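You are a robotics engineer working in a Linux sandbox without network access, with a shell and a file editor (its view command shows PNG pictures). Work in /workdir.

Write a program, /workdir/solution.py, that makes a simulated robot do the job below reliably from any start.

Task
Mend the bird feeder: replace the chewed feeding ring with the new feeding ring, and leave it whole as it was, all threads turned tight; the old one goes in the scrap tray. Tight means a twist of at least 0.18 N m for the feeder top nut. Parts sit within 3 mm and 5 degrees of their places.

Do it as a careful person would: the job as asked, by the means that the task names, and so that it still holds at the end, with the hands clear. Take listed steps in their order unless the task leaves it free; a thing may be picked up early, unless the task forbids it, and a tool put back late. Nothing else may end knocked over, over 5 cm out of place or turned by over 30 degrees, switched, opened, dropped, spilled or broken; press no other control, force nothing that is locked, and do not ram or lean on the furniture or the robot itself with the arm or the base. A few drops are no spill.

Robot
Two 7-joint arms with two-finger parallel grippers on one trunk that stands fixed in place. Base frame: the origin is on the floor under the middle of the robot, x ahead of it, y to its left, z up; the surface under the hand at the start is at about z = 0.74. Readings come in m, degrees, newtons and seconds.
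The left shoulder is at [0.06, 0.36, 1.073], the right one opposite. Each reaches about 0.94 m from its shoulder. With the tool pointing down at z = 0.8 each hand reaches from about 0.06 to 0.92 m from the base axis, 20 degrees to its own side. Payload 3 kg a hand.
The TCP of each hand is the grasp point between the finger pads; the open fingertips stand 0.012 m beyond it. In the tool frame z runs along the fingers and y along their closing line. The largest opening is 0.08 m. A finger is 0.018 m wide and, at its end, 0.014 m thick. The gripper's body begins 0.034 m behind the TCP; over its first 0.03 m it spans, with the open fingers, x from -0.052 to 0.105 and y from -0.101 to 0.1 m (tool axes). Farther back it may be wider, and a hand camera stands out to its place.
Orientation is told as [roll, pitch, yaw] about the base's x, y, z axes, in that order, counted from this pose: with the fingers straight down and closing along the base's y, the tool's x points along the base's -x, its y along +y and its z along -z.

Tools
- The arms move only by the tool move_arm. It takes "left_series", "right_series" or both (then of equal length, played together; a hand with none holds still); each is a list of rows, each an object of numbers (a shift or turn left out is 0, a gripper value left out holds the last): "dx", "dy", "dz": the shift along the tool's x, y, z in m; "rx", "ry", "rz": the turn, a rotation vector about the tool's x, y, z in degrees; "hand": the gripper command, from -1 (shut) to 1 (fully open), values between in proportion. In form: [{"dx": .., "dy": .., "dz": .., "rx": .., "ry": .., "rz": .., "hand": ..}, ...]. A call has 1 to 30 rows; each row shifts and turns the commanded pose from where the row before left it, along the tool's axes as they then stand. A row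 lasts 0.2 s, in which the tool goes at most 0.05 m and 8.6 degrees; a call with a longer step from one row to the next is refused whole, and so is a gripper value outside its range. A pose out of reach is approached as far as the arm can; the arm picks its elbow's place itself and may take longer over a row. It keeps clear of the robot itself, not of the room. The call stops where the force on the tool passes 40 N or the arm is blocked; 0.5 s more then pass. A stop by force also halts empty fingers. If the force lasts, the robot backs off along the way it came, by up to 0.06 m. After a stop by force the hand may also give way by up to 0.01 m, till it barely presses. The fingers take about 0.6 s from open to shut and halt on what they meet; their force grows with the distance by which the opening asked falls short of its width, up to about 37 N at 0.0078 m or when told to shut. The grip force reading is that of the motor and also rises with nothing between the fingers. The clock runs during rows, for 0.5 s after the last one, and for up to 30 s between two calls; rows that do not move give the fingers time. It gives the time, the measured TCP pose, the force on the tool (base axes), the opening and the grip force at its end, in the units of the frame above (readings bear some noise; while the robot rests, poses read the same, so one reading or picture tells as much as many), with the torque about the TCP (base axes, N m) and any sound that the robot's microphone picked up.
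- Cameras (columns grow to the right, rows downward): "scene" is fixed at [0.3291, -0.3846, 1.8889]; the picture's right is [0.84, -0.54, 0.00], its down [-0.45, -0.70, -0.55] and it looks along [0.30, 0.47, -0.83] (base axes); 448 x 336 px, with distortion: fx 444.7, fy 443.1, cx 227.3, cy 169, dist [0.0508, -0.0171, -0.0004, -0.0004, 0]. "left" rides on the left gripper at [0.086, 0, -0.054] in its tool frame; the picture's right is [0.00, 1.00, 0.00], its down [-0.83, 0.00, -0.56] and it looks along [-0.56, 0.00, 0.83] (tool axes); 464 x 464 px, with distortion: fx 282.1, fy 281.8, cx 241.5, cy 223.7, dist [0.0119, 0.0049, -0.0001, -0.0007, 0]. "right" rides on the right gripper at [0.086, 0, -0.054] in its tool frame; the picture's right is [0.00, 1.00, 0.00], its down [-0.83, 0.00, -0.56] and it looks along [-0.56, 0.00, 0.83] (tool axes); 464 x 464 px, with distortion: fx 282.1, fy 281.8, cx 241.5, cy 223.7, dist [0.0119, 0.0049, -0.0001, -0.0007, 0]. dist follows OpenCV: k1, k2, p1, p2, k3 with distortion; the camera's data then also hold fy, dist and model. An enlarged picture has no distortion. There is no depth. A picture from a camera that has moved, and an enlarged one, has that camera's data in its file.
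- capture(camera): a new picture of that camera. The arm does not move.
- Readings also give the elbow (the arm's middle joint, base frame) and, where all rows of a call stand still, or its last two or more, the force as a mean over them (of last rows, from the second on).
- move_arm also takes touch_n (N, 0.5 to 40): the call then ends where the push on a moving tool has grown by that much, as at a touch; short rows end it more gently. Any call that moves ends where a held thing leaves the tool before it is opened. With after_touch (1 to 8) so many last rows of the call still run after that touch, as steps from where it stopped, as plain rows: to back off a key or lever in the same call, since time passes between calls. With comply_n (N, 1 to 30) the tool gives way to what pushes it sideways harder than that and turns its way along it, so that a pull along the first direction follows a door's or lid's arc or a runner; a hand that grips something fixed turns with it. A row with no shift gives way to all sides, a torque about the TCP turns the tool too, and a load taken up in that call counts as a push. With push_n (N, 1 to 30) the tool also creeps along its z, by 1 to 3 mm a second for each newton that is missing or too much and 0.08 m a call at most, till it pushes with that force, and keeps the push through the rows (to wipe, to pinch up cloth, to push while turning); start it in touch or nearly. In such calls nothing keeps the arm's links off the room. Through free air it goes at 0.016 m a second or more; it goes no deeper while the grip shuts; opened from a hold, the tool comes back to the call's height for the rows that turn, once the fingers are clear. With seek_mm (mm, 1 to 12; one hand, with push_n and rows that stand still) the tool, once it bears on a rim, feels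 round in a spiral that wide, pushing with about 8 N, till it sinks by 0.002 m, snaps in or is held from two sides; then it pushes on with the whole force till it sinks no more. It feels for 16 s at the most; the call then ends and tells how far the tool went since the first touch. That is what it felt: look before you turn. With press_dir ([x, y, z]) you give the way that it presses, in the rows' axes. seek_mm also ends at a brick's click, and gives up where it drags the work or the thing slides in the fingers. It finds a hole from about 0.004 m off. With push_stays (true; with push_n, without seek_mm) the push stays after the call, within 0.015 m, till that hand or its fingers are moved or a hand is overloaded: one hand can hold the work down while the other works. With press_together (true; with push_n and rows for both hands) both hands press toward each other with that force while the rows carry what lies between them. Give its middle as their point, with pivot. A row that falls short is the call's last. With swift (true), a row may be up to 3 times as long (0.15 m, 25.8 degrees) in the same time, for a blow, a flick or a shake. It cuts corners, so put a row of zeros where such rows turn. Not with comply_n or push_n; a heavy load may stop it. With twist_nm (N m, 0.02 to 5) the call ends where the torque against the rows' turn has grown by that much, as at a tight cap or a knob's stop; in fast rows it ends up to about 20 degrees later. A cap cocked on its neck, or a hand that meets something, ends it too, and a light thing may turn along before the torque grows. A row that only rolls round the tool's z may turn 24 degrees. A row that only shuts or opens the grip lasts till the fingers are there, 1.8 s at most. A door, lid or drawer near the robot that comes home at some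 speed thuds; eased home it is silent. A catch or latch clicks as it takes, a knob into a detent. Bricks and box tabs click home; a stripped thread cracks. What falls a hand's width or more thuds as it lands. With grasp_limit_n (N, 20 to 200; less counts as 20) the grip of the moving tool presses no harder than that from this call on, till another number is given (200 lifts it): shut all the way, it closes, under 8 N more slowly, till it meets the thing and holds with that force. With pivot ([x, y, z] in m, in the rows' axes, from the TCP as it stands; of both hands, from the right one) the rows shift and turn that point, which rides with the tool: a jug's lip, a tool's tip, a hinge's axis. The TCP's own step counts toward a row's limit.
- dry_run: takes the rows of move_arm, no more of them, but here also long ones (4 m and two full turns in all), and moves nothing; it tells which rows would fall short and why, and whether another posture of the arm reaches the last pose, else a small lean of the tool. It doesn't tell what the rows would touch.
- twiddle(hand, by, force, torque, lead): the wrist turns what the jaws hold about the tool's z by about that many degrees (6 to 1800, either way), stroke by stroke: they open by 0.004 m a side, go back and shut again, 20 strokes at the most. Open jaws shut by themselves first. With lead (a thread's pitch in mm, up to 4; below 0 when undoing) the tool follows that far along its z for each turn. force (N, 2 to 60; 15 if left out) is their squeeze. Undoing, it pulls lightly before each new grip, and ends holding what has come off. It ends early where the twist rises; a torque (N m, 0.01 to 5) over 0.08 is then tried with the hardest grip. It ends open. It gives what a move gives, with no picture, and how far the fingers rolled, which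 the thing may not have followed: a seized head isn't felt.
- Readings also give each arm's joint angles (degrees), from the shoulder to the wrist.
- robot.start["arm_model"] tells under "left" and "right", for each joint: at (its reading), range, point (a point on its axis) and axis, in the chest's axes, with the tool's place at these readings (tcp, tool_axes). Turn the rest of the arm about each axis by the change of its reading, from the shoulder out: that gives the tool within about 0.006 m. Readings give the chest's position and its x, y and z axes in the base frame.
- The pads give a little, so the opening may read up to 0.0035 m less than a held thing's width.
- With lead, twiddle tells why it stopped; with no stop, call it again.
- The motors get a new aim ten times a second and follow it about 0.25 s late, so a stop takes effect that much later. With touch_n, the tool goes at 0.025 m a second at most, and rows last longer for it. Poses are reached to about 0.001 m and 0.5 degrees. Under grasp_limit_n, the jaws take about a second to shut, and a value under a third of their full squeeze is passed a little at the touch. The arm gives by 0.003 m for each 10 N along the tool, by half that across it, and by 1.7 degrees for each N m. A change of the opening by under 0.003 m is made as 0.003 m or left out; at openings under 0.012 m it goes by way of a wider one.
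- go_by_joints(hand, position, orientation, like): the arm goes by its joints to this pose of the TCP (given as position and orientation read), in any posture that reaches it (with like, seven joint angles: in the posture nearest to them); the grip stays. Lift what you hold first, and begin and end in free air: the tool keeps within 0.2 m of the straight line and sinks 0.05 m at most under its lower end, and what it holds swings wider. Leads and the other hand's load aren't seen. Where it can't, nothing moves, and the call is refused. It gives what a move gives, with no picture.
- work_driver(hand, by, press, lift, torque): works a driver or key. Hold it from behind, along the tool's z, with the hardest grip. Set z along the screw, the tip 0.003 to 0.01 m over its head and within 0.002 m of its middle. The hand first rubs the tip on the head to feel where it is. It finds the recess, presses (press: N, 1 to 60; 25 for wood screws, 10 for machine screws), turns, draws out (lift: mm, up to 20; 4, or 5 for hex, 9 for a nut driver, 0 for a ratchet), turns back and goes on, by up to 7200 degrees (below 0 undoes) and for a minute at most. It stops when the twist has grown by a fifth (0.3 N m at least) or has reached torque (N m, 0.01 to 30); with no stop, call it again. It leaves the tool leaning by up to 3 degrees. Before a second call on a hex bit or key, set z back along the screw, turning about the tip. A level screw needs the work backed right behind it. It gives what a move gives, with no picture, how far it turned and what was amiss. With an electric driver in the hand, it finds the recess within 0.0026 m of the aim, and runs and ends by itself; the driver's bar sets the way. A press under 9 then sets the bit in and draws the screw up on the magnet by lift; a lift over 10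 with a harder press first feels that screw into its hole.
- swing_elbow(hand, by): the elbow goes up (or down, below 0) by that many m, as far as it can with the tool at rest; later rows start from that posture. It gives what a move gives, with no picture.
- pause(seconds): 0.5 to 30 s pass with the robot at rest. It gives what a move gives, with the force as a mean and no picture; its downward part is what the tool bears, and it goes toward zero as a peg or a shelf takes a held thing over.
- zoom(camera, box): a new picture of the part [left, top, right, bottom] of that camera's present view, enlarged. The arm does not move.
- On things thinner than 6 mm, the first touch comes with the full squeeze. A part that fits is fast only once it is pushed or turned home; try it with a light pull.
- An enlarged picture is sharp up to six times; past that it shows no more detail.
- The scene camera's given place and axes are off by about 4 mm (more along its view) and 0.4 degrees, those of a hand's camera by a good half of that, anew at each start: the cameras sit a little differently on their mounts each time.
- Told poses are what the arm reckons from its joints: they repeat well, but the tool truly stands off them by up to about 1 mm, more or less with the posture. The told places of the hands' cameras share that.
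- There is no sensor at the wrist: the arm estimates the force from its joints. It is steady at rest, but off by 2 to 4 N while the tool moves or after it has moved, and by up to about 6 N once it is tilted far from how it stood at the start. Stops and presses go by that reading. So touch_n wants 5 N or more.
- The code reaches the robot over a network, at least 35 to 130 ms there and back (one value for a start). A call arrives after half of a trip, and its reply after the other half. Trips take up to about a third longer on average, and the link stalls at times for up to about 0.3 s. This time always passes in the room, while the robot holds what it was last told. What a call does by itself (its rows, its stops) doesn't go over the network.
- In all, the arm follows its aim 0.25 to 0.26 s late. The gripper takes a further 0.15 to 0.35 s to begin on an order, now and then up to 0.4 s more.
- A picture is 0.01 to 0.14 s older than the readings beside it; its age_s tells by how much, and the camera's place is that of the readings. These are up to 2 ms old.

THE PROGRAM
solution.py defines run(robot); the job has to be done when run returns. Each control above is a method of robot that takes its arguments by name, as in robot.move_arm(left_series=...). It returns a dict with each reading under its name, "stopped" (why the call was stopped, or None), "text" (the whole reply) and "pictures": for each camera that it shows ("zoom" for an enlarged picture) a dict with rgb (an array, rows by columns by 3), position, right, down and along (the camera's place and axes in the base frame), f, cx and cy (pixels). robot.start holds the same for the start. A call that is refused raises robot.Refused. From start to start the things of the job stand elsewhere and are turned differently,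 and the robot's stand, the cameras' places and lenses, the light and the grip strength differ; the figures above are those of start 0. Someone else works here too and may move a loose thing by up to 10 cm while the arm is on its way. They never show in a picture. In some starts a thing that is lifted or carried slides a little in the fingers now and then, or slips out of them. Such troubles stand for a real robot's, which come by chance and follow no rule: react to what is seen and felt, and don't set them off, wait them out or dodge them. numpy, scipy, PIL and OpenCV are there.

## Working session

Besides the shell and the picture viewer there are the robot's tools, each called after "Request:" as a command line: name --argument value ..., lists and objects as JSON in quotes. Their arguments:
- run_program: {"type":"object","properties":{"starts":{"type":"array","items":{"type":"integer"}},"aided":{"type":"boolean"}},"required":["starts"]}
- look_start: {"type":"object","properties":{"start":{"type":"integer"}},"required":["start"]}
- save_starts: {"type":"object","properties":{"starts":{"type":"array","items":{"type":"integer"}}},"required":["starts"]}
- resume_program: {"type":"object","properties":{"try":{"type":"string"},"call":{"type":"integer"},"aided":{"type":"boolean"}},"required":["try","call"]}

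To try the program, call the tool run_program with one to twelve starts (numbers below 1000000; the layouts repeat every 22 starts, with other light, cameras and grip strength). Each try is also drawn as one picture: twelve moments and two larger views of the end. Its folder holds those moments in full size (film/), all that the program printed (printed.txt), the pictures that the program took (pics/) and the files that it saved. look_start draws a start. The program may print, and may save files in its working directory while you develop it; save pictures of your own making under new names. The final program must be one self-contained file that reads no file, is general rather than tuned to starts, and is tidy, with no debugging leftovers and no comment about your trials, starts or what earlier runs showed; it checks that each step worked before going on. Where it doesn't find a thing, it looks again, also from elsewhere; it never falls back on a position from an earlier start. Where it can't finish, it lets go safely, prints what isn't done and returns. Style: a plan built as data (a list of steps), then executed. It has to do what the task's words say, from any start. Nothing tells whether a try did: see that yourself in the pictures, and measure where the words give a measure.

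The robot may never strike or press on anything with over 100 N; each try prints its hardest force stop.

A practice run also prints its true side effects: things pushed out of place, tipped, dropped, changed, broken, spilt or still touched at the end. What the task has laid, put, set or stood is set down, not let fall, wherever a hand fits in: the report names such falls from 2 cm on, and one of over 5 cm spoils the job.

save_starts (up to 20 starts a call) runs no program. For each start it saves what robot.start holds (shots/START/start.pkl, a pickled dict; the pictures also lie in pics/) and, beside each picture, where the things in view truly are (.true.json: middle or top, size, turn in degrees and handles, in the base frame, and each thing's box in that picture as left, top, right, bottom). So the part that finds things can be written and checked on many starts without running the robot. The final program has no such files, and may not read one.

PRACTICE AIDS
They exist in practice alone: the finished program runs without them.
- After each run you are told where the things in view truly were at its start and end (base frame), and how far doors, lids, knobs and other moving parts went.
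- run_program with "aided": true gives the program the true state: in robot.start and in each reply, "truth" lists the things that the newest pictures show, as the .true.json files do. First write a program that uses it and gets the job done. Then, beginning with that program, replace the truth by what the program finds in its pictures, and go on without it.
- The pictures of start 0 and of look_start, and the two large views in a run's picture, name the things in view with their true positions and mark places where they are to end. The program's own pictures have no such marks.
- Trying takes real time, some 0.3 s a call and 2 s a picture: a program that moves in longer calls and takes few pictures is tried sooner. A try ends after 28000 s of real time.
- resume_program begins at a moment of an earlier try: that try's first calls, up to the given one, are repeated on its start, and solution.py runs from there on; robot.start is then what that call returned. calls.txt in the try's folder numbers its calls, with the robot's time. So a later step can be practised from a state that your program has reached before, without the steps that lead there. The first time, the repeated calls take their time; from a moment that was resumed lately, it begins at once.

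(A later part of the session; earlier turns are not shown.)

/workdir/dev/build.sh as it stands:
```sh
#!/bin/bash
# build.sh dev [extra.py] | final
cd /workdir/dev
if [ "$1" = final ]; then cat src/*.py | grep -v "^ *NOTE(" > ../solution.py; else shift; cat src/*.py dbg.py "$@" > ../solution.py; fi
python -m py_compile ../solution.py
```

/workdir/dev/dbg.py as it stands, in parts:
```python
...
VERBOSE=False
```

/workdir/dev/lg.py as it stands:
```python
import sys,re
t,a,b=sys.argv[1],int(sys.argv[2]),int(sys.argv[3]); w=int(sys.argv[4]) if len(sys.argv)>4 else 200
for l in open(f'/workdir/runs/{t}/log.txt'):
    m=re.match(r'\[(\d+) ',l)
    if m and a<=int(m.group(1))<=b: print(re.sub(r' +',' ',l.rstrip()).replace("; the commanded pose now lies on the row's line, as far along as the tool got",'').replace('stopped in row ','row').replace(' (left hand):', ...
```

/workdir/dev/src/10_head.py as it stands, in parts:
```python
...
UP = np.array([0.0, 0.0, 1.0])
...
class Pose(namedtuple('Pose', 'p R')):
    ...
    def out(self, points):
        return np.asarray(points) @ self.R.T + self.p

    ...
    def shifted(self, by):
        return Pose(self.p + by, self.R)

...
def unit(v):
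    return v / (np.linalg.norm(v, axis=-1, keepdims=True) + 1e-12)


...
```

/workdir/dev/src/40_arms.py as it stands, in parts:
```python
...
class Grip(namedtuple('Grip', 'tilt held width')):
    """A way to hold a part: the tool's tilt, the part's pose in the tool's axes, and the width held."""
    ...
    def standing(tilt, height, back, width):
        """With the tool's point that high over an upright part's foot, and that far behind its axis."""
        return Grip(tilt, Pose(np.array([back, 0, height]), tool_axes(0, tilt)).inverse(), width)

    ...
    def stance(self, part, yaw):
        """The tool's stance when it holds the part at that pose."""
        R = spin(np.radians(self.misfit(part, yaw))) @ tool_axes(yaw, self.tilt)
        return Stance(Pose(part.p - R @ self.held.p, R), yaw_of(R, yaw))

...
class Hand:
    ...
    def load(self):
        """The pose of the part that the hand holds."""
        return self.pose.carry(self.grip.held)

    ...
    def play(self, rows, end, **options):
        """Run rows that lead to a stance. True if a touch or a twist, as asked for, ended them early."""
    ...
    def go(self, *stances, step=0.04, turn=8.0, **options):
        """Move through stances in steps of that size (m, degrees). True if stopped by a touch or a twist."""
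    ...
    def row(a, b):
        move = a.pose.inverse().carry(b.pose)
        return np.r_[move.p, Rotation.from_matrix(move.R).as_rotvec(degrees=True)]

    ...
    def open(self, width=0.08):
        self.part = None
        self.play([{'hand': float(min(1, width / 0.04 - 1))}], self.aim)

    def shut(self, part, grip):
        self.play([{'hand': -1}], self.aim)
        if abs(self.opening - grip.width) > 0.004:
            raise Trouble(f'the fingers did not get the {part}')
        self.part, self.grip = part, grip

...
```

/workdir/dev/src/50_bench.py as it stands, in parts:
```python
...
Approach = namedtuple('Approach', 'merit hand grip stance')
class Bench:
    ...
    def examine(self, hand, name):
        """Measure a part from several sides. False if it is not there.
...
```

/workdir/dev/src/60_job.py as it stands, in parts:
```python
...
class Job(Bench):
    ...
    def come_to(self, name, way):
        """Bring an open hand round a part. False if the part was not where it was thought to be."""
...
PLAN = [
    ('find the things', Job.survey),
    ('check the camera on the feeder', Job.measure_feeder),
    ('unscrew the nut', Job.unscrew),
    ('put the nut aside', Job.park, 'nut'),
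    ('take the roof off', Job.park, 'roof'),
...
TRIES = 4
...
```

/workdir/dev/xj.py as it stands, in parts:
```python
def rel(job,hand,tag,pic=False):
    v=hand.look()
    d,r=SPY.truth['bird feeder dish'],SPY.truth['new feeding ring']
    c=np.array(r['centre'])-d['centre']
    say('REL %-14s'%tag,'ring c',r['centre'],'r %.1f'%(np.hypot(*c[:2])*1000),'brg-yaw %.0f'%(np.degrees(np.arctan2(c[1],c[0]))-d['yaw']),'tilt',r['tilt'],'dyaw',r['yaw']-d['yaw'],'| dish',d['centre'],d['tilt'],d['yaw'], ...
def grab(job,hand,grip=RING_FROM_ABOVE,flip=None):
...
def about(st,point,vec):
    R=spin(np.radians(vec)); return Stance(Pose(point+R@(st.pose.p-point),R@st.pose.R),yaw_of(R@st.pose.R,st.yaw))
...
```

```bash
cd /workdir/dev; python lg.py 027_start5 0 999 260
```

```text
[131 0s] STEP exp cpu 0
[139 232s] exam new ring left cam [ 1.5 0.3 -1.6] [0.5838 0.3559 0.7511] axis [-0.1155 0.3719 0.9211] lean 22.9 [('23', [0.84, 0.88, 0.92, 0.96]), ('158', [0.39, 0.73, 0.75, 0.81])] err [-1.3 0.6 0.7] tilt 23 yaw -99.0
[139 232s] yaw 92.2661970536707 gap 0.0003947045103907393 True
[139 232s] yaw -87.7338029463293 gap 0.004525201388987571 True
[142 245s] seen new ring [0.5844 0.3557 0.7513] lean 23.1 0.90/0.89 err [-0.8 0.4 0.8] tilt 23 yaw -99.0
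[144 249s] mv l [0.5821 0.3642 0.7709] yaw -86 d [-0.3 0. 1.2] F [-0.1 -0.9 0.8] T [-0.06 -0.13 0.02] w 0.08 {'touch_n': 9}
[146 251s] REL gripped ring c [0.582, 0.363, 0.767] r 94.5 brg-yaw 204 tilt 23 dyaw 11.0 | dish [0.592, 0.269, 0.823] 1 -108.0 | F [-1.3 1.9 0.5] T [-0.29 -0.36 0.01] w 0.0554
[147 252s] mv r [ 0.3597 -0.46 1.0391] yaw 0 d [-0.3 0. -0.9] F [1.8 0.3 0.5] T [0.04 0.29 0.05] w 0.0
[147 252s] hold 0 -129.8566341310606 None 0.011479746499376123 0.7514010580844537 [ 0.4909 0.5881 -0.6428]
[147 252s] hold 0 230.1433658689394 22.357273338862417 0.011479746499376116 0.7514010580844537 [ 0.4909 0.5881 -0.6428]
[148 259s] mv r [0.5371 0.1838 0.8943] yaw 216 d [-1. -0.4 -1.3] F [ 2.9 -2. 1. ] T [0.16 0.58 0.05] w 0.0
[149 261s] mv r [0.5489 0.2268 0.7946] yaw 230 d [-1.1 -0.3 -1.4] F [ 2.9 -1.7 -0.1] T [0.38 0.44 0.11] w 0.0
[150 264s] mv r [0.5489 0.2276 0.7639] yaw 230 d [-1.1 0.5 3.9] F [ 4.1 -2.1 1. ] T [0.2 0.53 0.28] w 0.0 {'touch_n': 6} row13 TOUCH
[151 267s] mv r [0.5497 0.2298 0.7629] yaw 230 d [ 0.8 2.2 -1. ] F [ 4.2 -1.9 25.5] T [0.16 0.38 0.2 ] w 0.0 {'push_n': 25, 'press_dir': [-0.7682835235935234, 0.003351591234644069, 0.6401009250195753], 'push_stays': True}
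[152 267s] REL held down ring c [0.583, 0.361, 0.767] r 93.5 brg-yaw 204 tilt 22 dyaw 12.0 | dish [0.593, 0.268, 0.822] 1 -108.0 | F [-1.3 1.9 0.5] T [-0.29 -0.36 0.01] w 0.0554
[153 268s] mv l [0.5814 0.3658 0.7689] yaw -81 d [-0.7 0.8 -2.6] F [ 2.4 4.1 -3.5] T [ 0.12 -0.78 0.29] w 0.0558 {'touch_n': 35}
[154 268s] REL twist 5 ring c [0.583, 0.36, 0.767] r 92.5 brg-yaw 204 tilt 22 dyaw 12.0 | dish [0.593, 0.268, 0.822] 1 -108.0 | F [ 2.4 4.1 -3.5] T [ 0.12 -0.78 0.29] w 0.0558
[155 269s] mv l [0.5819 0.3611 0.7707] yaw -91 d [-0.3 -3.7 -0.9] F [ 0.2 -2.6 -7.9] T [-0.06 -1.11 -0.13] w 0.0546 {'touch_n': 35}
[156 269s] REL twist -5 ring c [0.582, 0.361, 0.767] r 93.6 brg-yaw 205 tilt 22 dyaw 12.0 | dish [0.593, 0.268, 0.822] 1 -108.0 | F [ 0.2 -2.6 -7.9] T [-0.06 -1.11 -0.13] w 0.0546
[157 271s] mv l [0.584 0.3686 0.772 ] yaw -75 d [1.9 3.6 0.5] F [ 4.6 1.3 -10.2] T [ 0.37 -0.8 0.63] w 0.0554 {'touch_n': 35}
[158 271s] REL twist 10 ring c [0.586, 0.36, 0.772] r 94.3 brg-yaw 204 tilt 21 dyaw 11.0 | dish [0.594, 0.266, 0.824] 2 -109.0 | F [ 4.6 1.3 -10.2] T [ 0.37 -0.8 0.63] w 0.0554
[159 274s] mv l [0.5821 0.3692 0.7732] yaw -96 d [-0.2 4.4 1.6] F [ 5. 10.4 -13.4] T [ 0.02 -0.39 0.33] w 0.0534 {'touch_n': 35}
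[160 274s] REL twist -10 ring c [0.58, 0.355, 0.774] r 96.2 brg-yaw 203 tilt 23 dyaw 10.0 | dish [0.574, 0.259, 0.825] 3 -117.0 | F [ 5. 10.4 -13.4] T [ 0.02 -0.39 0.33] w 0.0534
[161 277s] mv l [0.5817 0.3695 0.7724] yaw -67 d [-0.2 4.4 1. ] F [ 5.1 17.7 -11. ] T [ 0.32 -0.21 0.34] w 0.0304 {'touch_n': 35}
[161 277s] Trouble: the new ring slipped out of the fingers.
[161 277s] spot new ring [0.54 0.45 0.7409]
[162 278s] mv l [0.5819 0.3728 0.7776] yaw -66 d [ 41.9 -77.2 -14.3] F [ 1.3 7.8 -7.4] T [-0.01 -0.11 0.12] w 0.0 row2 the held thing left the tool;
[163 279s] mv l [0.5828 0.3705 0.7778] yaw -66 d [ 0.9 -2.3 36.9] F [0.8 2.2 0.9] T [-0.05 -0.1 -0.03] w 0.0 {'touch_n': 6} row2 TOUCH
[164 280s] mv l [0.5814 0.3697 0.7778] yaw -66 d [-1.4 -0.8 0. ] F [-0.5 1.8 0.9] T [ 0. -0.21 -0.02] w 0.08
[165 281s] mv l [0.5817 0.3703 0.7974] yaw -66 d [-1.1 -0.2 -0.4] F [-0.1 1.5 -0.1] T [-0.15 -0.23 0.05] w 0.08
[166 285s] mv l [0.3614 0.4611 1.0403] yaw -0 d [ 1.4 1.1 -0.6] F [-1.8 0.9 0.1] T [-0.04 -0.29 0.06] w 0.08
[167 286s] mv r [0.5531 0.2259 0.7632] yaw 230 d [ 3.4 -3.9 0.3] F [ 8. -8. 26.7] T [0.35 0.7 0.12] w 0.0788
[168 287s] mv r [0.5483 0.228 0.7693] yaw 230 d [ -4.8 2.1 -13.9] F [ 4.5 -1.4 -0.6] T [0.28 0.49 0.08] w 0.08
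[169 294s] mv r [ 0.3793 -0.3974 1.0175] yaw 22 d [ 1.6 -1.9 -1.3] F [2.5 0.2 0.6] T [0.11 0.42 0.05] w 0.08
[170 295s] mv r [ 0.3616 -0.4617 1.0393] yaw 0 d [ 1.6 -1.7 -1.6] F [3. 0.6 0.7] T [0.01 0.34 0.08] w 0.08
[170 295s] Not done: exp.
```

```bash
cd /workdir/dev; cat >> xj.py <<'E'
def neck(job,hand,height=0.0375):
    job.examine(hand,'new ring'); ring=job.at['new ring']; out=unit((ring.p-job.at['dish'].p)*[1,1,0]); brg=np.degrees(np.arctan2(out[1],out[0]))
    grip=Grip.standing(0,height,0,0.0255)
    yaw=(brg+90+90)%180-90
    job.come_to('roof',Approach(0,hand,grip,grip.stance(job.at['roof'],yaw))); hand.shut('roof',grip)
    return out
E
cat > x3.py <<'E'
def exp(job):
    global VERBOSE
    hand=job.hands[0]; out=neck(job,hand); VERBOSE=True
    rel(job,hand,'gripped')
    tan=np.cross(UP,out); s0=hand.aim; c=job.at['dish'].p+out*0.0777
    last=0
    for deg,F in ((0,25),(3,25),(6,25),(9,25),(12,25),(15,25),(8,20),(0,20)):
        way=[about(s0,c,tan*a) for a in np.linspace(last,deg,7)]; last=deg
        rows=[dict(zip(('dx','dy','dz','rx','ry','rz'),hand.row(a,b).tolist())) for a,b in zip(way,way[1:])]
        hand.play(rows+[{}]*3,way[-1],push_n=F,push_stays=True); rel(job,hand,'tip %d'%deg)
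    hand.open(); rel(job,hand,'open')
PLAN[:]=[('exp',exp)]; TRIES=1
E
python mkres.py 024_start5 'unscrew'; ./build.sh dev res.py xj.py x3.py
```

```text
resume 024_start5 call 30 unscrew the nut
```

Request:
resume_program --try "024_start5" --call 30 --aided true

```text
start 5: the program ran to its end; ended at 114 s after 39 calls; force stops 1, the hardest at 42 N; side effects: none; picture: runs/028_start5/film.png
truly, at the start (base frame, m): bird feeder dish middle [0.591, 0.268, 0.823], turned -111.0 degrees; new feeding ring middle [0.586, 0.361, 0.766], turned -100.0 degrees; seed tube middle [0.591, 0.269, 0.818], turned -110.0 degrees; feeder roof middle [0.591, 0.268, 0.87], turned -110.0 degrees; feeder top nut middle [0.591, 0.266, 0.904], turned -111.0 degrees; chewed feeding ring middle [0.59, 0.27, 0.768], turned -110.0 degrees; feeder scrap top [0.65, -0.18, 0.744], turned -90.0 degrees; scrap tray middle [0.65, -0.18, 0.755], turned -90.0 degrees; bird feeder leaflet middle [0.862, 0.041, 0.873], turned -85.0 degrees
truly, at the end (base frame, m): bird feeder dish middle [0.594, 0.277, 0.822], turned -111.0 degrees; new feeding ring middle [0.589, 0.37, 0.768], turned -100.0 degrees; feeder roof middle [0.594, 0.275, 0.869], turned -111.0 degrees; feeder top nut middle [0.594, 0.275, 0.903], turned -111.0 degrees; chewed feeding ring middle [0.594, 0.277, 0.767], turned -111.0 degrees; feeder scrap top [0.65, -0.18, 0.744], turned -90.0 degrees
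[64] Trouble: the left arm was stopped: stopped in row 1 (left hand): the force on the tool passed its limit at 42 N (the readings are from after the stop); the commanded pose is now the measured one.
[69] Not done: exp.
```

```bash
cd /workdir/dev; python lg.py 028_start5 0 999 260
```

```text
[30 0s] STEP exp cpu 0
[39 68s] exam new ring left cam [ 1.5 0.3 -1.6] [0.5858 0.3554 0.7496] axis [-0.0501 0.3259 0.9441] lean 19.3 [('19', [0.81, 0.85, 0.91, 0.95]), ('19', [0.78, 0.88, 0.91, 0.95]), ('161', [0.35, 0.63, 0.63, 0.74]), ('165', [0.47, 0.51, 0.51, 0.65])] err [-1.1 0
[41 79s] seen dish [0.5886 0.272 0.743 ] lean 1.6 0.79/0.96 err [-1.6 1.9 0.6] tilt 2 yaw -111.0
[43 80s] seen roof [0.5896 0.2688 0.8487] lean 1.5 0.85/1.00 err [-1.3 0.2 0.7] tilt 1 yaw -110.0
[45 84s] mv l [0.5896 0.2681 0.8865] yaw 2 d [ 0. 1. -0.7] F [-0.3 1. 0.6] T [-0.11 -0.1 0.09] w 0.08 {'touch_n': 9}
[47 86s] REL gripped ring c [0.586, 0.362, 0.766] r 93.1 brg-yaw 204 tilt 20 dyaw 11.0 | dish [0.591, 0.269, 0.823] 2 -111.0 | F [-1.3 -0.9 0.2] T [-0.05 -0.16 -0.02] w 0.0257
[48 88s] mv l [0.5916 0.2684 0.8863] yaw 2 d [ 2. 1.3 -0.9] F [-3.2 1.7 24.2] T [ 0. -0.21 -0.17] w 0.0257 {'push_n': 25, 'push_stays': True}
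[49 88s] REL tip 0 ring c [0.589, 0.363, 0.766] r 93.1 brg-yaw 204 tilt 19 dyaw 11.0 | dish [0.593, 0.27, 0.823] 1 -112.0 | F [-3.2 1.7 24.2] T [ 0. -0.21 -0.17] w 0.0257
[50 90s] mv l [0.5922 0.2726 0.8858] yaw 2 d [ 2.9 -2.2 -5.6] F [-2.4 -3.6 23.1] T [ 0.19 -0.23 0.01] w 0.0261 {'push_n': 25, 'push_stays': True}
[51 90s] REL tip 3 ring c [0.59, 0.367, 0.767] r 93.0 brg-yaw 204 tilt 21 dyaw 10.0 | dish [0.593, 0.274, 0.823] 1 -112.0 | F [-2.4 -3.6 23.1] T [ 0.19 -0.23 0.01] w 0.0261
[52 93s] mv l [0.5922 0.2825 0.8855] yaw 2 d [ 3.2 -0.2 -9.6] F [-1.7 -4.1 24.9] T [ 1.22 -0.01 0.08] w 0.0261 {'push_n': 25, 'push_stays': True}
[53 93s] REL tip 6 ring c [0.589, 0.376, 0.767] r 92.1 brg-yaw 203 tilt 22 dyaw 10.0 | dish [0.593, 0.284, 0.822] 1 -111.0 | F [-1.7 -4.1 24.9] T [ 1.22 -0.01 0.08] w 0.0261
[54 95s] mv l [0.5922 0.2882 0.8855] yaw 2 d [ 3.5 -2.5 -12.9] F [-3. -8.2 26.4] T [ 1.6 -0.08 0.23] w 0.0269 {'push_n': 25, 'push_stays': True}
[55 95s] REL tip 9 ring c [0.588, 0.382, 0.766] r 92.1 brg-yaw 203 tilt 21 dyaw 11.0 | dish [0.593, 0.29, 0.822] 1 -110.0 | F [-3. -8.2 26.4] T [ 1.6 -0.08 0.23] w 0.0269
[56 98s] mv l [0.5926 0.2979 0.8853] yaw 2 d [ 4.3 -1. -16. ] F [-2.3 -5.5 23.5] T [ 1.82 -0.41 0.05] w 0.0273 {'push_n': 25, 'push_stays': True}
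[57 98s] REL tip 12 ring c [0.588, 0.39, 0.766] r 92.1 brg-yaw 204 tilt 20 dyaw 13.0 | dish [0.593, 0.298, 0.821] 0 -111.0 | F [-2.3 -5.5 23.5] T [ 1.82 -0.41 0.05] w 0.0273
[58 100s] mv l [0.5925 0.3027 0.8854] yaw 2 d [ 4.5 -4.6 -18.3] F [-0.6 -9.9 29.1] T [1.94 0.03 0. ] w 0.0281 {'push_n': 25, 'push_stays': True}
[59 100s] REL tip 15 ring c [0.589, 0.394, 0.766] r 91.1 brg-yaw 204 tilt 20 dyaw 13.0 | dish [0.593, 0.303, 0.821] 0 -111.0 | F [-0.6 -9.9 29.1] T [1.94 0.03 0. ] w 0.0281
[60 103s] mv l [0.5923 0.2938 0.885 ] yaw 3 d [ 3.5 5.8 -12.3] F [-0.2 7.8 19.7] T [ 0.87 -0.18 0.12] w 0.0265 {'push_n': 20, 'push_stays': True}
[61 103s] REL tip 8 ring c [0.588, 0.386, 0.767] r 92.1 brg-yaw 204 tilt 21 dyaw 12.0 | dish [0.593, 0.294, 0.821] 0 -111.0 | F [-0.2 7.8 19.7] T [ 0.87 -0.18 0.12] w 0.0265
[62 105s] mv l [0.5929 0.2732 0.8852] yaw 2 d [ 3.3 6.1 -2. ] F [ 1.2 12.4 19.7] T [-0.66 -0.13 0.01] w 0.0257 {'push_n': 20, 'push_stays': True}
[63 105s] REL tip 0 ring c [0.589, 0.368, 0.768] r 93.1 brg-yaw 204 tilt 24 dyaw 11.0 | dish [0.594, 0.275, 0.822] 1 -111.0 | F [ 1.2 12.4 19.7] T [-0.66 -0.13 0.01] w 0.0257
[64 106s] mv l [0.5935 0.2729 0.8852] yaw 2 d [ 0.6 -0.3 0. ] F [-0.1 2.1 0.4] T [ 0.04 -0.15 0.1 ] w 0.0308 row1 the force on the tool passed its limit at 42 N (the readings are from after the stop);
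[64 106s] Trouble: the left arm was stopped: row1 the force on the tool passed its limit at 42 N (the readings are from after the stop); the commanded pose is now the measured one.
[65 108s] mv l [0.5934 0.2728 0.885 ] yaw 2 d [-0.1 -0.1 -0.2] F [-0.2 0.4 -0.1] T [ 0.05 -0.16 0.09] w 0.08
[66 109s] mv l [0.5931 0.2728 0.9055] yaw 2 d [-0.4 -0.1 0.3] F [ 0.1 1.5 -0.2] T [-0.14 -0.17 0.06] w 0.08
[67 112s] mv l [0.3589 0.4597 1.0398] yaw -0 d [-1.1 -0.3 -1.1] F [-0.2 1.8 -0.5] T [-0.16 -0.25 0.01] w 0.08
[68 113s] mv r [ 0.3599 -0.4604 1.0388] yaw 0 d [-0.1 -0.4 -1.2] F [ 1.3 -1.1 1.5] T [0.15 0.22 0.03] w 0.08
[69 114s] mv r [ 0.3598 -0.4603 1.0594] yaw 0 d [-0.2 -0.3 -0.6] F [ 3. -0.5 -0.6] T [ 0.14 0.35 -0.26] w 0.08
[69 114s] Not done: exp.
```

```bash
cd /workdir/dev; ls ../runs | tail -4; cat > x3.py <<'E'
def exp(job):
    global VERBOSE
    hand=job.hands[0]; out=neck(job,hand); VERBOSE=True
    rel(job,hand,'gripped')
    tan=np.cross(UP,out); s0=hand.aim; c=job.at['new ring'].p*[1,1,0]+out*0.0265+UP*job.level
    for deg in (10,20,30):
        hand.go(*[about(s0,c,tan*a) for a in (deg-5,deg)],turn=3,step=0.01); rel(job,hand,'tip %d'%deg)
    for k in range(10):
        if hand.go(hand.aim.shifted(-UP*0.003),step=0.001,touch_n=30): break
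        rel(job,hand,'press %d'%k)
        if hand.force[2]>30: break
    for deg in (30,20,10,0):
        hand.go(about(s0,c,tan*deg),turn=3,step=0.01,touch_n=30); rel(job,hand,'back %d'%deg)
    hand.open(); rel(job,hand,'open')
PLAN[:]=[('exp',exp)]; TRIES=1
E
./build.sh dev res.py xj.py x3.py
```

```text
025_start5
026_start5
027_start5
028_start5
```

Request:
resume_program --try "024_start5" --call 30 --aided true

```text
start 5: the program ran to its end; ended at 114 s after 49 calls; force stops 0; side effects: none; picture: runs/029_start5/film.png
truly, at the start (base frame, m): bird feeder dish middle [0.591, 0.268, 0.823], turned -111.0 degrees; new feeding ring middle [0.586, 0.361, 0.766], turned -100.0 degrees; seed tube middle [0.591, 0.269, 0.818], turned -110.0 degrees; feeder roof middle [0.591, 0.268, 0.87], turned -110.0 degrees; feeder top nut middle [0.591, 0.266, 0.904], turned -111.0 degrees; chewed feeding ring middle [0.59, 0.27, 0.768], turned -110.0 degrees; feeder scrap top [0.65, -0.18, 0.744], turned -90.0 degrees; scrap tray middle [0.65, -0.18, 0.755], turned -90.0 degrees; bird feeder leaflet middle [0.862, 0.041, 0.873], turned -85.0 degrees
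truly, at the end (base frame, m): bird feeder dish middle [0.59, 0.268, 0.822], turned -107.0 degrees; new feeding ring middle [0.575, 0.361, 0.767], turned -97.0 degrees; feeder roof middle [0.59, 0.267, 0.87], turned -111.0 degrees; feeder top nut middle [0.591, 0.266, 0.903], turned -107.0 degrees; chewed feeding ring middle [0.59, 0.269, 0.768], turned -108.0 degrees; feeder scrap top [0.65, -0.18, 0.744], turned -90.0 degrees; bird feeder leaflet middle [0.862, 0.041, 0.873], turned -85.0 degrees
[79] The feeder is mended and the chewed ring is in the scrap tray.
```

```bash
cd /workdir/dev; python lg.py $(ls ../runs | tail -1) 45 999 230 | grep -v "mv l.*w 0.02[0-9]*$"
```

```text
[45 84s] mv l [0.5897 0.2688 0.8865] yaw 2 d [-0.4 1.3 -0.6] F [-0.6 0.6 -1.8] T [-0.01 -0.21 0.23] w 0.08 {'touch_n': 9}
[47 86s] REL gripped ring c [0.585, 0.362, 0.766] r 93.2 brg-yaw 205 tilt 20 dyaw 11.0 | dish [0.591, 0.269, 0.823] 2 -111.0 | F [-1.4 0.2 -2.5] T [-0.01 -0.27 0.14] w 0.0257
[49 88s] REL tip 10 ring c [0.586, 0.373, 0.769] r 85.1 brg-yaw 204 tilt 27 dyaw 10.0 | dish [0.591, 0.288, 0.837] 6 -111.0 | F [ -0.7 0.9 -12.9] T [ 0.84 -0.28 0.03] w 0.0257
[51 91s] REL tip 20 ring c [0.585, 0.373, 0.776] r 68.2 brg-yaw 206 tilt 40 dyaw 9.0 | dish [0.59, 0.305, 0.861] 18 -112.0 | F [ -1.3 2.7 -19.3] T [ 0.36 -0.22 0.04] w 0.0257
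[53 92s] REL tip 30 ring c [0.582, 0.383, 0.774] r 56.4 brg-yaw 210 tilt 47 dyaw 9.0 | dish [0.589, 0.327, 0.869] 27 -113.0 | F [ -0.3 1.3 -18.2] T [ 0.86 -0.17 -0.16] w 0.0261
[54 94s] mv l [0.5867 0.3563 0.9229] yaw 2 d [0.2 0.4 1.2] F [ 0.7 0.9 -14.2] T [ 0.9 -0.04 -0.08] w 0.0261 {'touch_n': 30}
[55 94s] REL press 0 ring c [0.582, 0.383, 0.773] r 55.4 brg-yaw 210 tilt 47 dyaw 11.0 | dish [0.589, 0.328, 0.867] 27 -113.0 | F [ 0.7 0.9 -14.2] T [ 0.9 -0.04 -0.08] w 0.0261
[56 95s] mv l [0.587 0.3564 0.9226] yaw 2 d [0.5 0.5 3.9] F [ 1. -1. -5.1] T [ 0.93 0.12 -0.15] w 0.0261 {'touch_n': 30}
[57 95s] REL press 1 ring c [0.582, 0.383, 0.773] r 55.4 brg-yaw 210 tilt 47 dyaw 11.0 | dish [0.589, 0.328, 0.866] 26 -113.0 | F [ 1. -1. -5.1] T [ 0.93 0.12 -0.15] w 0.0261
[58 97s] mv l [0.5873 0.3559 0.9221] yaw 2 d [ 0.3 -0.5 2.5] F [ 1.1 -1.7 2.2] T [ 1. 0.18 -0.14] w 0.0261 {'touch_n': 30}
[59 97s] REL press 2 ring c [0.582, 0.384, 0.773] r 56.4 brg-yaw 210 tilt 47 dyaw 11.0 | dish [0.589, 0.328, 0.866] 26 -113.0 | F [ 1.1 -1.7 2.2] T [ 1. 0.18 -0.14] w 0.0261
[60 98s] mv l [0.5878 0.356 0.9214] yaw 3 d [0.5 0.1 2.3] F [-2.1 -3.7 7.1] T [1.23 0.34 0.04] w 0.0261 {'touch_n': 30}
[61 98s] REL press 3 ring c [0.578, 0.384, 0.773] r 57.1 brg-yaw 212 tilt 48 dyaw 9.0 | dish [0.589, 0.328, 0.865] 26 -111.0 | F [-2.1 -3.7 7.1] T [1.23 0.34 0.04] w 0.0261
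[62 100s] mv l [0.5886 0.3563 0.9216] yaw 3 d [0.8 0.3 3.2] F [-1. -5. 14.5] T [1.31 0.52 0.01] w 0.0261 {'touch_n': 30}
[63 100s] REL press 4 ring c [0.577, 0.386, 0.773] r 59.2 brg-yaw 212 tilt 48 dyaw 8.0 | dish [0.589, 0.328, 0.865] 26 -110.0 | F [-1. -5. 14.5] T [1.31 0.52 0.01] w 0.0261
[64 101s] mv l [0.5888 0.3559 0.9207] yaw 2 d [ 0.2 -0.4 2.1] F [-1. -5.8 20.3] T [1.64 0.38 0.03] w 0.0261 {'touch_n': 30}
[65 101s] REL press 5 ring c [0.576, 0.386, 0.772] r 59.7 brg-yaw 213 tilt 48 dyaw 9.0 | dish [0.59, 0.328, 0.864] 25 -109.0 | F [-1. -5.8 20.3] T [1.64 0.38 0.03] w 0.0261
[66 103s] mv l [0.5898 0.3562 0.9206] yaw 2 d [1. 0.3 2.9] F [ 1.1 -6.1 24.2] T [ 1.57 0.47 -0.03] w 0.0261 {'touch_n': 30}
[67 103s] REL press 6 ring c [0.576, 0.387, 0.772] r 59.9 brg-yaw 214 tilt 48 dyaw 9.0 | dish [0.591, 0.329, 0.864] 25 -109.0 | F [ 1.1 -6.1 24.2] T [ 1.57 0.47 -0.03] w 0.0261
[68 104s] mv l [0.5911 0.3559 0.9201] yaw 2 d [ 1.3 -0.3 2.5] F [ 1.2 -6. 32.7] T [ 1.63 0.57 -0.02] w 0.0261 {'touch_n': 30}
[69 104s] REL press 7 ring c [0.576, 0.387, 0.772] r 60.2 brg-yaw 213 tilt 47 dyaw 9.0 | dish [0.592, 0.329, 0.863] 25 -108.0 | F [ 1.2 -6. 32.7] T [ 1.63 0.57 -0.02] w 0.0261
[70 105s] mv l [0.5866 0.3565 0.9203] yaw 1 d [ 0.1 0.6 -4.4] F [ 2.6 -2.1 20. ] T [ 1.46 -0.06 -0.16] w 0.0261 {'touch_n': 30}
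[71 105s] REL back 30 ring c [0.574, 0.388, 0.772] r 60.9 brg-yaw 212 tilt 47 dyaw 8.0 | dish [0.589, 0.329, 0.864] 25 -108.0 | F [ 2.6 -2.1 20. ] T [ 1.46 -0.06 -0.16] w 0.0261
[72 107s] mv l [0.5857 0.3262 0.9102] yaw 2 d [-2.1 1.8 -7.2] F [1.8 2.8 2.7] T [ 2.05 -0.18 -0.29] w 0.0261 {'touch_n': 30}
[73 107s] REL back 20 ring c [0.571, 0.384, 0.771] r 75.7 brg-yaw 210 tilt 37 dyaw 10.0 | dish [0.587, 0.31, 0.849] 14 -108.0 | F [1.8 2.8 2.7] T [ 2.05 -0.18 -0.29] w 0.0261
[74 110s] mv l [0.5865 0.2918 0.8985] yaw 2 d [-2.5 -2.8 -6.3] F [-0.8 0. -5. ] T [1.33 0.21 0.01] w 0.0261 {'touch_n': 30}
[75 110s] REL back 10 ring c [0.57, 0.368, 0.769] r 85.7 brg-yaw 208 tilt 28 dyaw 11.0 | dish [0.587, 0.284, 0.836] 6 -107.0 | F [-0.8 0. -5. ] T [1.33 0.21 0.01] w 0.0261
[76 112s] mv l [0.5894 0.2672 0.8858] yaw 2 d [-0.7 -0.3 -1.3] F [ 0. 1.8 -16.3] T [-0.01 -0.13 -0.04] w 0.0257 {'touch_n': 30}
[77 112s] REL back 0 ring c [0.575, 0.361, 0.767] r 94.2 brg-yaw 206 tilt 21 dyaw 10.0 | dish [0.59, 0.268, 0.823] 1 -107.0 | F [ 0. 1.8 -16.3] T [-0.01 -0.13 -0.04] w 0.0257
[78 114s] mv l [0.5896 0.2668 0.8862] yaw 2 d [-0.5 -0.7 -0.9] F [-1. 0.8 -0.8] T [-0.13 -0.2 0.04] w 0.08
[79 114s] REL open ring c [0.575, 0.361, 0.767] r 94.2 brg-yaw 206 tilt 21 dyaw 10.0 | dish [0.59, 0.268, 0.822] 1 -107.0 | F [-1. 0.8 -0.8] T [-0.13 -0.2 0.04] w 0.08
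[79 114s] The feeder is mended and the chewed ring is in the scrap tray.
```

```bash
cd /workdir/dev; cat > x3.py <<'E'
def exp(job):
    global VERBOSE
    hand=job.hands[0]; out=neck(job,hand)
    rel(job,hand,'gripped')
    tan=np.cross(UP,out); s0=hand.aim; c=job.at['new ring'].p*[1,1,0]+out*0.0265+UP*job.level
    for deg in (10,20,30):
        hand.go(*[about(s0,c,tan*a) for a in (deg-5,deg)],turn=3,step=0.01); rel(job,hand,'tip %d'%deg)
    for k in range(10):
        if hand.go(hand.aim.shifted(-UP*0.004),step=0.001,touch_n=30): break
        rel(job,hand,'press %d'%k)
        if hand.force[2]>27: break
    for deg in (30,20,10,0):
        hand.go(about(s0,c,tan*deg),turn=3,step=0.01,touch_n=30); rel(job,hand,'back %d'%deg)
    hand.open(); rel(job,hand,'open')
PLAN[:]=[('exp',exp)]; TRIES=1
E
python mkres.py 024_start4 'unscrew'; ./build.sh dev res.py xj.py x3.py
```

```text
resume 024_start4 call 30 unscrew the nut
```

Request:
resume_program --try "024_start4" --call 30 --aided true

```text
start 4: the program ran to its end; ended at 109 s after 40 calls; force stops 0; side effects: none; picture: runs/030_start4/film.png
truly, at the start (base frame, m): bird feeder dish middle [0.62, 0.288, 0.821], turned -168.0 degrees; new feeding ring middle [0.645, 0.223, 0.77], turned -121.0 degrees; seed tube middle [0.62, 0.288, 0.816], turned -168.0 degrees; feeder roof middle [0.62, 0.288, 0.868], turned -168.0 degrees; feeder top nut middle [0.62, 0.288, 0.902], turned -168.0 degrees; chewed feeding ring middle [0.62, 0.288, 0.766], turned -168.0 degrees; bird feeder leaflet middle [0.867, 0.076, 0.873], turned -95.0 degrees; scrap tray middle [0.65, -0.33, 0.755], turned -90.0 degrees
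truly, at the end (base frame, m): bird feeder dish middle [0.622, 0.29, 0.821], turned -172.0 degrees; new feeding ring middle [0.647, 0.206, 0.777], turned -86.0 degrees; seed tube middle [0.622, 0.29, 0.816], turned -171.0 degrees; feeder roof middle [0.621, 0.29, 0.868], turned -164.0 degrees; feeder top nut middle [0.622, 0.29, 0.902], turned -167.0 degrees; chewed feeding ring middle [0.622, 0.29, 0.766], turned -171.0 degrees; feeder scrap top [0.65, -0.33, 0.744], turned -90.0 degrees; bird feeder leaflet middle [0.867, 0.076, 0.873], turned -95.0 degrees; scrap tray middle [0.65, -0.33, 0.755], turned -90.0 degrees
[70] The feeder is mended and the chewed ring is in the scrap tray.
```

```bash
cd /workdir/dev; python lg.py $(ls ../runs | tail -1) 30 999 230 | grep -v " mv "; python mkres.py 024_start14 'unscrew'; ./build.sh dev res.py xj.py x3.py
```

```text
[30 0s] STEP exp cpu 0
[39 68s] exam new ring left cam [ 2. -0.2 -2.1] [0.6432 0.2271 0.7551] axis [ 0.1318 -0.3411 0.9307] lean 21.4 [('21', [0.0, 0.93, 0.93, 0.94]), ('21', [0.0, 0.91, 0.93, 0.93]), ('162', [0.0, 0.56, 0.64, 0.71]), ('162', [0.0, 0.54
[41 79s] seen dish [0.6202 0.2871 0.7413] lean 0.3 0.80/0.88 err [ 0.5 -0.6 0.9] tilt 0 yaw -168.0
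[43 80s] seen roof [0.6207 0.2875 0.847 ] lean 0.1 0.83/0.81 err [ 0.7 -0.5 1. ] tilt 0 yaw -168.0
[47 86s] REL gripped ring c [0.645, 0.22, 0.772] r 71.5 brg-yaw 99 tilt 22 dyaw 51.0 | dish [0.62, 0.287, 0.821] 0 -169.0 | F [-0.8 2.3 0.3] T [-0.05 0.26 0.08] w 0.0251
[49 88s] REL tip 10 ring c [0.649, 0.206, 0.77] r 69.9 brg-yaw 97 tilt 31 dyaw 63.0 | dish [0.626, 0.272, 0.831] 9 -168.0 | F [-0.2 0.4 -8.6] T [-0.28 0.3 0.08] w 0.025
[51 90s] REL tip 20 ring c [0.656, 0.195, 0.774] r 63.3 brg-yaw 98 tilt 42 dyaw 78.0 | dish [0.633, 0.254, 0.849] 20 -167.0 | F [ 1.1 -0.9 -17. ] T [-0.74 0.03 0.11] w 0.025
[53 93s] REL tip 30 ring c [0.658, 0.185, 0.773] r 53.5 brg-yaw 97 tilt 49 dyaw 76.0 | dish [0.639, 0.235, 0.855] 27 -166.0 | F [ 2.5 -1.3 -14.5] T [-0.95 0.2 0.14] w 0.0251
[55 94s] REL press 0 ring c [0.657, 0.181, 0.772] r 55.0 brg-yaw 97 tilt 48 dyaw 75.0 | dish [0.639, 0.233, 0.853] 26 -168.0 | F [ 3.2 -1.3 -8.7] T [-1.24 0.08 0.08] w 0.0252
[57 96s] REL press 1 ring c [0.656, 0.177, 0.772] r 57.3 brg-yaw 96 tilt 47 dyaw 75.0 | dish [0.64, 0.232, 0.851] 25 -170.0 | F [ 4.3 -0.4 -1.4] T [-1.76 -0.02 0.28] w 0.0252
[59 98s] REL press 2 ring c [0.656, 0.172, 0.772] r 59.4 brg-yaw 96 tilt 46 dyaw 75.0 | dish [0.643, 0.23, 0.849] 24 -173.0 | F [ 4.7 -2.7 2.4] T [-1.82 -0.37 0.28] w 0.0252
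[62 100s] REL back 30 ring c [0.652, 0.182, 0.774] r 55.1 brg-yaw 95 tilt 50 dyaw 73.0 | dish [0.641, 0.236, 0.855] 28 -173.0 | F [ 2.5 -1.1 -17.6] T [-0.81 0.16 0.06] w 0.0251
[64 103s] REL back 20 ring c [0.648, 0.19, 0.777] r 66.9 brg-yaw 97 tilt 42 dyaw 77.0 | dish [0.632, 0.255, 0.848] 19 -173.0 | F [ 1.9 -0.2 -17.3] T [-0.62 0.08 0.14] w 0.0251
[66 105s] REL back 10 ring c [0.648, 0.2, 0.777] r 77.2 brg-yaw 99 tilt 33 dyaw 80.0 | dish [0.626, 0.274, 0.836] 10 -172.0 | F [ 1.4 0.4 -19.1] T [-0.24 0.17 0.11] w 0.0245
[68 107s] REL back 0 ring c [0.645, 0.206, 0.777] r 86.7 brg-yaw 99 tilt 27 dyaw 85.0 | dish [0.62, 0.289, 0.822] 1 -172.0 | F [ 0. -1.2 -16.6] T [ 0.09 0.04 -0.03] w 0.0245
[70 109s] REL open ring c [0.647, 0.206, 0.777] r 87.6 brg-yaw 99 tilt 26 dyaw 87.0 | dish [0.622, 0.29, 0.821] 0 -172.0 | F [ 1.6 -1.7 0.6] T [ 0.12 0.28 -0.02] w 0.0795
[70 109s] The feeder is mended and the chewed ring is in the scrap tray.
resume 024_start14 call 30 unscrew the nut
```

Request:
resume_program --try "024_start14" --call 30 --aided true

```text
start 14: the program ran to its end; ended at 118 s after 50 calls; force stops 0; side effects: none; picture: runs/031_start14/film.png
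truly, at the start (base frame, m): bird feeder dish middle [0.644, 0.381, 0.822], turned -80.0 degrees; new feeding ring middle [0.637, 0.473, 0.766], turned -71.0 degrees; seed tube middle [0.644, 0.38, 0.817], turned -79.0 degrees; feeder roof middle [0.644, 0.379, 0.869], turned -78.0 degrees; feeder top nut middle [0.644, 0.379, 0.903], turned -80.0 degrees; chewed feeding ring middle [0.644, 0.381, 0.768], turned -79.0 degrees; feeder scrap top [0.65, -0.08, 0.744], turned -90.0 degrees; scrap tray middle [0.65, -0.08, 0.755], turned -90.0 degrees
truly, at the end (base frame, m): bird feeder dish middle [0.637, 0.46, 0.821], turned -78.0 degrees; new feeding ring middle [0.641, 0.554, 0.767], turned -79.0 degrees; seed tube middle [0.637, 0.46, 0.816], turned -79.0 degrees; feeder roof middle [0.637, 0.459, 0.868], turned -80.0 degrees; feeder top nut middle [0.637, 0.46, 0.902], turned -70.0 degrees; chewed feeding ring middle [0.637, 0.46, 0.766], turned -79.0 degrees; feeder scrap top [0.65, -0.08, 0.744], turned -90.0 degrees; rack end middle [0.454, -0.8, 0.8], turned -90.0 degrees
[74] Trouble: the left arm does not reach.
[80] Not done: exp.
```

```bash
cd /workdir/dev; python lg.py $(ls ../runs | tail -1) 30 999 230 | grep -v " mv "
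```

```text
[30 0s] STEP exp cpu 0
[39 65s] exam new ring left cam [-0.1 1.3 1.8] [0.638 0.4671 0.75 ] axis [-0.0479 0.3252 0.9444] lean 19.2 [('19', [0.85, 0.87, 0.93, 0.94]), ('19', [0.85, 0.89, 0.91, 0.94]), ('160', [0.38, 0.69, 0.77, 0.77]), ('165', [0.5, 0.57,
[41 76s] seen dish [0.644 0.3814 0.7428] lean 0.9 0.84/0.91 err [ 0.3 -0.7 1.4] tilt 1 yaw -79.0
[43 78s] seen roof [0.6444 0.3801 0.8489] lean 1.0 0.88/1.00 err [0.5 0.7 1.9] tilt 1 yaw -78.0
[47 83s] REL gripped ring c [0.637, 0.475, 0.766] r 94.3 brg-yaw 173 tilt 19 dyaw 5.0 | dish [0.644, 0.381, 0.823] 1 -79.0 | F [-2.6 -1. -0.7] T [ 0.23 -0.12 -0.06] w 0.0273
[49 85s] REL tip 10 ring c [0.638, 0.488, 0.773] r 87.1 brg-yaw 172 tilt 25 dyaw 1.0 | dish [0.643, 0.401, 0.839] 5 -79.0 | F [ -0.9 -0.7 -21.5] T [ 0.32 -0.05 0.08] w 0.0273
[51 87s] REL tip 20 ring c [0.638, 0.496, 0.775] r 75.1 brg-yaw 171 tilt 34 dyaw 0.0 | dish [0.642, 0.421, 0.854] 14 -78.0 | F [ -1.1 -0.4 -20.5] T [ 0.58 -0.05 -0.01] w 0.0273
[53 90s] REL tip 30 ring c [0.638, 0.51, 0.776] r 65.1 brg-yaw 170 tilt 41 dyaw 0.0 | dish [0.641, 0.445, 0.863] 21 -77.0 | F [ -2.1 -2.4 -20.9] T [ 0.92 -0.08 0.07] w 0.0276
[55 92s] REL press 0 ring c [0.638, 0.51, 0.772] r 65.0 brg-yaw 169 tilt 41 dyaw 0.0 | dish [0.64, 0.445, 0.858] 21 -77.0 | F [ -1.9 -2.3 -18.4] T [ 1.02 -0.12 0.24] w 0.0276
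[57 93s] REL press 1 ring c [0.639, 0.518, 0.771] r 71.0 brg-yaw 170 tilt 38 dyaw 0.0 | dish [0.641, 0.447, 0.853] 17 -78.0 | F [-1.8 -2.7 -4. ] T [1.47 0.01 0.08] w 0.0279
[59 95s] REL press 2 ring c [0.638, 0.526, 0.77] r 75.1 brg-yaw 169 tilt 35 dyaw -1.0 | dish [0.641, 0.451, 0.849] 14 -77.0 | F [-1.4 -1.1 -1.6] T [ 2.02 -0.07 0.04] w 0.0288
[61 97s] REL press 3 ring c [0.639, 0.532, 0.77] r 78.0 brg-yaw 168 tilt 32 dyaw -1.0 | dish [0.641, 0.454, 0.845] 12 -77.0 | F [-1.8 -1.6 2. ] T [ 2.22 -0.05 0.05] w 0.0295
[63 98s] REL press 4 ring c [0.639, 0.537, 0.769] r 82.0 brg-yaw 168 tilt 30 dyaw -2.0 | dish [0.641, 0.455, 0.841] 10 -77.0 | F [-2.3 -1.7 3.6] T [2.38 0.11 0.18] w 0.0304
[65 100s] REL press 5 ring c [0.64, 0.541, 0.768] r 84.0 brg-yaw 168 tilt 28 dyaw -2.0 | dish [0.641, 0.457, 0.837] 8 -77.0 | F [-1.9 -1.8 4.8] T [ 2.54 -0.04 0.16] w 0.0313
[67 102s] REL press 6 ring c [0.641, 0.546, 0.768] r 87.0 brg-yaw 168 tilt 26 dyaw -3.0 | dish [0.642, 0.459, 0.833] 6 -77.0 | F [-1.3 -2.1 5.6] T [2.86 0.04 0.17] w 0.0319
[69 104s] REL press 7 ring c [0.645, 0.555, 0.767] r 90.1 brg-yaw 167 tilt 22 dyaw 1.0 | dish [0.641, 0.465, 0.826] 3 -80.0 | F [-1.4 -1.9 5.1] T [3.14 0.22 0.37] w 0.0335
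[71 105s] REL press 8 ring c [0.652, 0.558, 0.766] r 91.7 brg-yaw 167 tilt 21 dyaw 1.0 | dish [0.641, 0.467, 0.823] 2 -84.0 | F [0.9 0. 9.3] T [ 2.79 -0.07 0.06] w 0.0341
[73 107s] REL press 9 ring c [0.652, 0.559, 0.766] r 93.8 brg-yaw 168 tilt 20 dyaw 1.0 | dish [0.64, 0.466, 0.821] 0 -85.0 | F [-0.4 -0.4 20.1] T [1.57 0.08 0.09] w 0.0338
[74 109s] Trouble: the left arm does not reach.
[80 118s] Not done: exp.
```

```bash
cd /workdir/dev; cat > x3.py <<'E'
def exp(job):
    hand=job.hands[0]; out=grab(job,hand,Grip.standing(0,0.023,0,0.0555))
    tan=np.cross(UP,out); ax=hand.load.axis; s0=hand.aim; c=hand.load.out(UP*0.003)
    rel(job,hand,'gripped')
    s1=s0.shifted(UP*0.008); c1=c+UP*0.008
    hand.go(s1,step=0.003); rel(job,hand,'pulled')
    for amp in (15,-15,30,-30,45,-45,0):
        hand.go(about(s1,c1,UP*amp),turn=6); rel(job,hand,'twist %d'%amp)
    hand.go(s1.shifted(UP*0.015),step=0.003); rel(job,hand,'pull')
    hand.go(s0,step=0.003,touch_n=20); rel(job,hand,'back')
    hand.open(); rel(job,hand,'open')
PLAN[:]=[('exp',exp)]; TRIES=1
E
python mkres.py 024_start4 'unscrew'; ./build.sh dev res.py xj.py x3.py
```

```text
resume 024_start4 call 30 unscrew the nut
```

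Request:
resume_program --try "024_start4" --call 30 --aided true

```text
start 4: the program ran to its end; ended at 94 s after 20 calls; force stops 0; side effects: none; picture: runs/032_start4/film.png
truly, at the start (base frame, m): bird feeder dish middle [0.62, 0.288, 0.821], turned -168.0 degrees; new feeding ring middle [0.645, 0.223, 0.77], turned -121.0 degrees; seed tube middle [0.62, 0.288, 0.816], turned -168.0 degrees; feeder roof middle [0.62, 0.288, 0.868], turned -168.0 degrees; feeder top nut middle [0.62, 0.288, 0.902], turned -168.0 degrees; chewed feeding ring middle [0.62, 0.288, 0.766], turned -168.0 degrees; bird feeder leaflet middle [0.867, 0.076, 0.873], turned -95.0 degrees; scrap tray middle [0.65, -0.33, 0.755], turned -90.0 degrees
truly, at the end (base frame, m): bird feeder dish middle [0.62, 0.288, 0.821], turned -168.0 degrees; new feeding ring middle [0.645, 0.221, 0.772], turned -118.0 degrees; seed tube middle [0.62, 0.288, 0.816], turned -168.0 degrees; feeder roof middle [0.62, 0.288, 0.868], turned -168.0 degrees; feeder top nut middle [0.62, 0.288, 0.902], turned -168.0 degrees; chewed feeding ring middle [0.62, 0.288, 0.766], turned -168.0 degrees; feeder scrap top [0.65, -0.33, 0.744], turned -90.0 degrees; scrap tray middle [0.65, -0.33, 0.755], turned -90.0 degrees
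[45] Trouble: the fingers did not get the new ring.
[50] Not done: exp.
```

```bash
cd /workdir/dev; python lg.py $(ls ../runs | tail -1) 30 999 230 | grep -v " mv "; python mkres.py 024_start14 'unscrew'; ./build.sh dev res.py xj.py x3.py
```

```text
[30 0s] STEP exp cpu 0
[39 68s] exam new ring left cam [ 2. -0.2 -2.1] [0.6433 0.2269 0.7552] axis [ 0.1316 -0.339 0.9316] lean 21.3 [('21', [0.0, 0.91, 0.92, 0.94]), ('20', [0.0, 0.41, 0.56, 0.68]), ('162', [0.0, 0.53, 0.64, 0.74]), ('160', [0.0, 0.39,
[39 68s] yaw -69.65625865830114 gap 0.0 True
[39 68s] yaw -249.65625865830114 gap 0.0 False
[39 68s] yaw 110.34374134169886 gap 0.0 True
[41 79s] seen new ring [0.6428 0.2272 0.7549] lean 21.4 0.82/0.97 err [ 0.2 -0.9 0.7] tilt 22 yaw -118.0
[45 85s] Trouble: the fingers did not get the new ring.
[50 94s] Not done: exp.
resume 024_start14 call 30 unscrew the nut
```

Request:
resume_program --try "024_start14" --call 30 --aided true

```text
start 14: the program ran to its end; ended at 85 s after 15 calls; force stops 0; side effects: none; picture: runs/033_start14/film.png
truly, at the start (base frame, m): bird feeder dish middle [0.644, 0.381, 0.822], turned -80.0 degrees; new feeding ring middle [0.637, 0.473, 0.766], turned -71.0 degrees; seed tube middle [0.644, 0.38, 0.817], turned -79.0 degrees; feeder roof middle [0.644, 0.379, 0.869], turned -78.0 degrees; feeder top nut middle [0.644, 0.379, 0.903], turned -80.0 degrees; chewed feeding ring middle [0.644, 0.381, 0.768], turned -79.0 degrees; feeder scrap top [0.65, -0.08, 0.744], turned -90.0 degrees; scrap tray middle [0.65, -0.08, 0.755], turned -90.0 degrees
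truly, at the end (base frame, m): bird feeder dish middle [0.644, 0.381, 0.822], turned -79.0 degrees; new feeding ring middle [0.637, 0.473, 0.766], turned -71.0 degrees; seed tube middle [0.644, 0.38, 0.817], turned -79.0 degrees; feeder roof middle [0.644, 0.379, 0.869], turned -78.0 degrees; feeder top nut middle [0.644, 0.379, 0.903], turned -79.0 degrees; chewed feeding ring middle [0.644, 0.381, 0.768], turned -79.0 degrees; feeder scrap top [0.65, -0.08, 0.744], turned -90.0 degrees; rack end middle [0.454, -0.8, 0.8], turned -90.0 degrees
[40] Trouble: the left arm does not reach.
[45] Not done: exp.
```

```bash
cd /workdir/dev; python lg.py $(ls ../runs | tail -1) 30 999 230 | grep -v " mv "
```

```text
[30 0s] STEP exp cpu 0
[39 65s] exam new ring left cam [-0.1 1.3 1.8] [0.6383 0.4673 0.7497] axis [-0.0497 0.3191 0.9464] lean 18.8 [('19', [0.77, 0.84, 0.91, 0.95]), ('19', [0.74, 0.89, 0.89, 0.95]), ('161', [0.34, 0.71, 0.71, 0.72]), ('162', [0.4, 0.6
[39 65s] yaw 93.89643736409778 gap 0.0 True
[39 65s] yaw -86.10356263590222 gap 0.0 True
[39 65s] yaw 273.8964373640978 gap 0.0 False
[40 76s] Trouble: the left arm does not reach.
[45 85s] Not done: exp.
```

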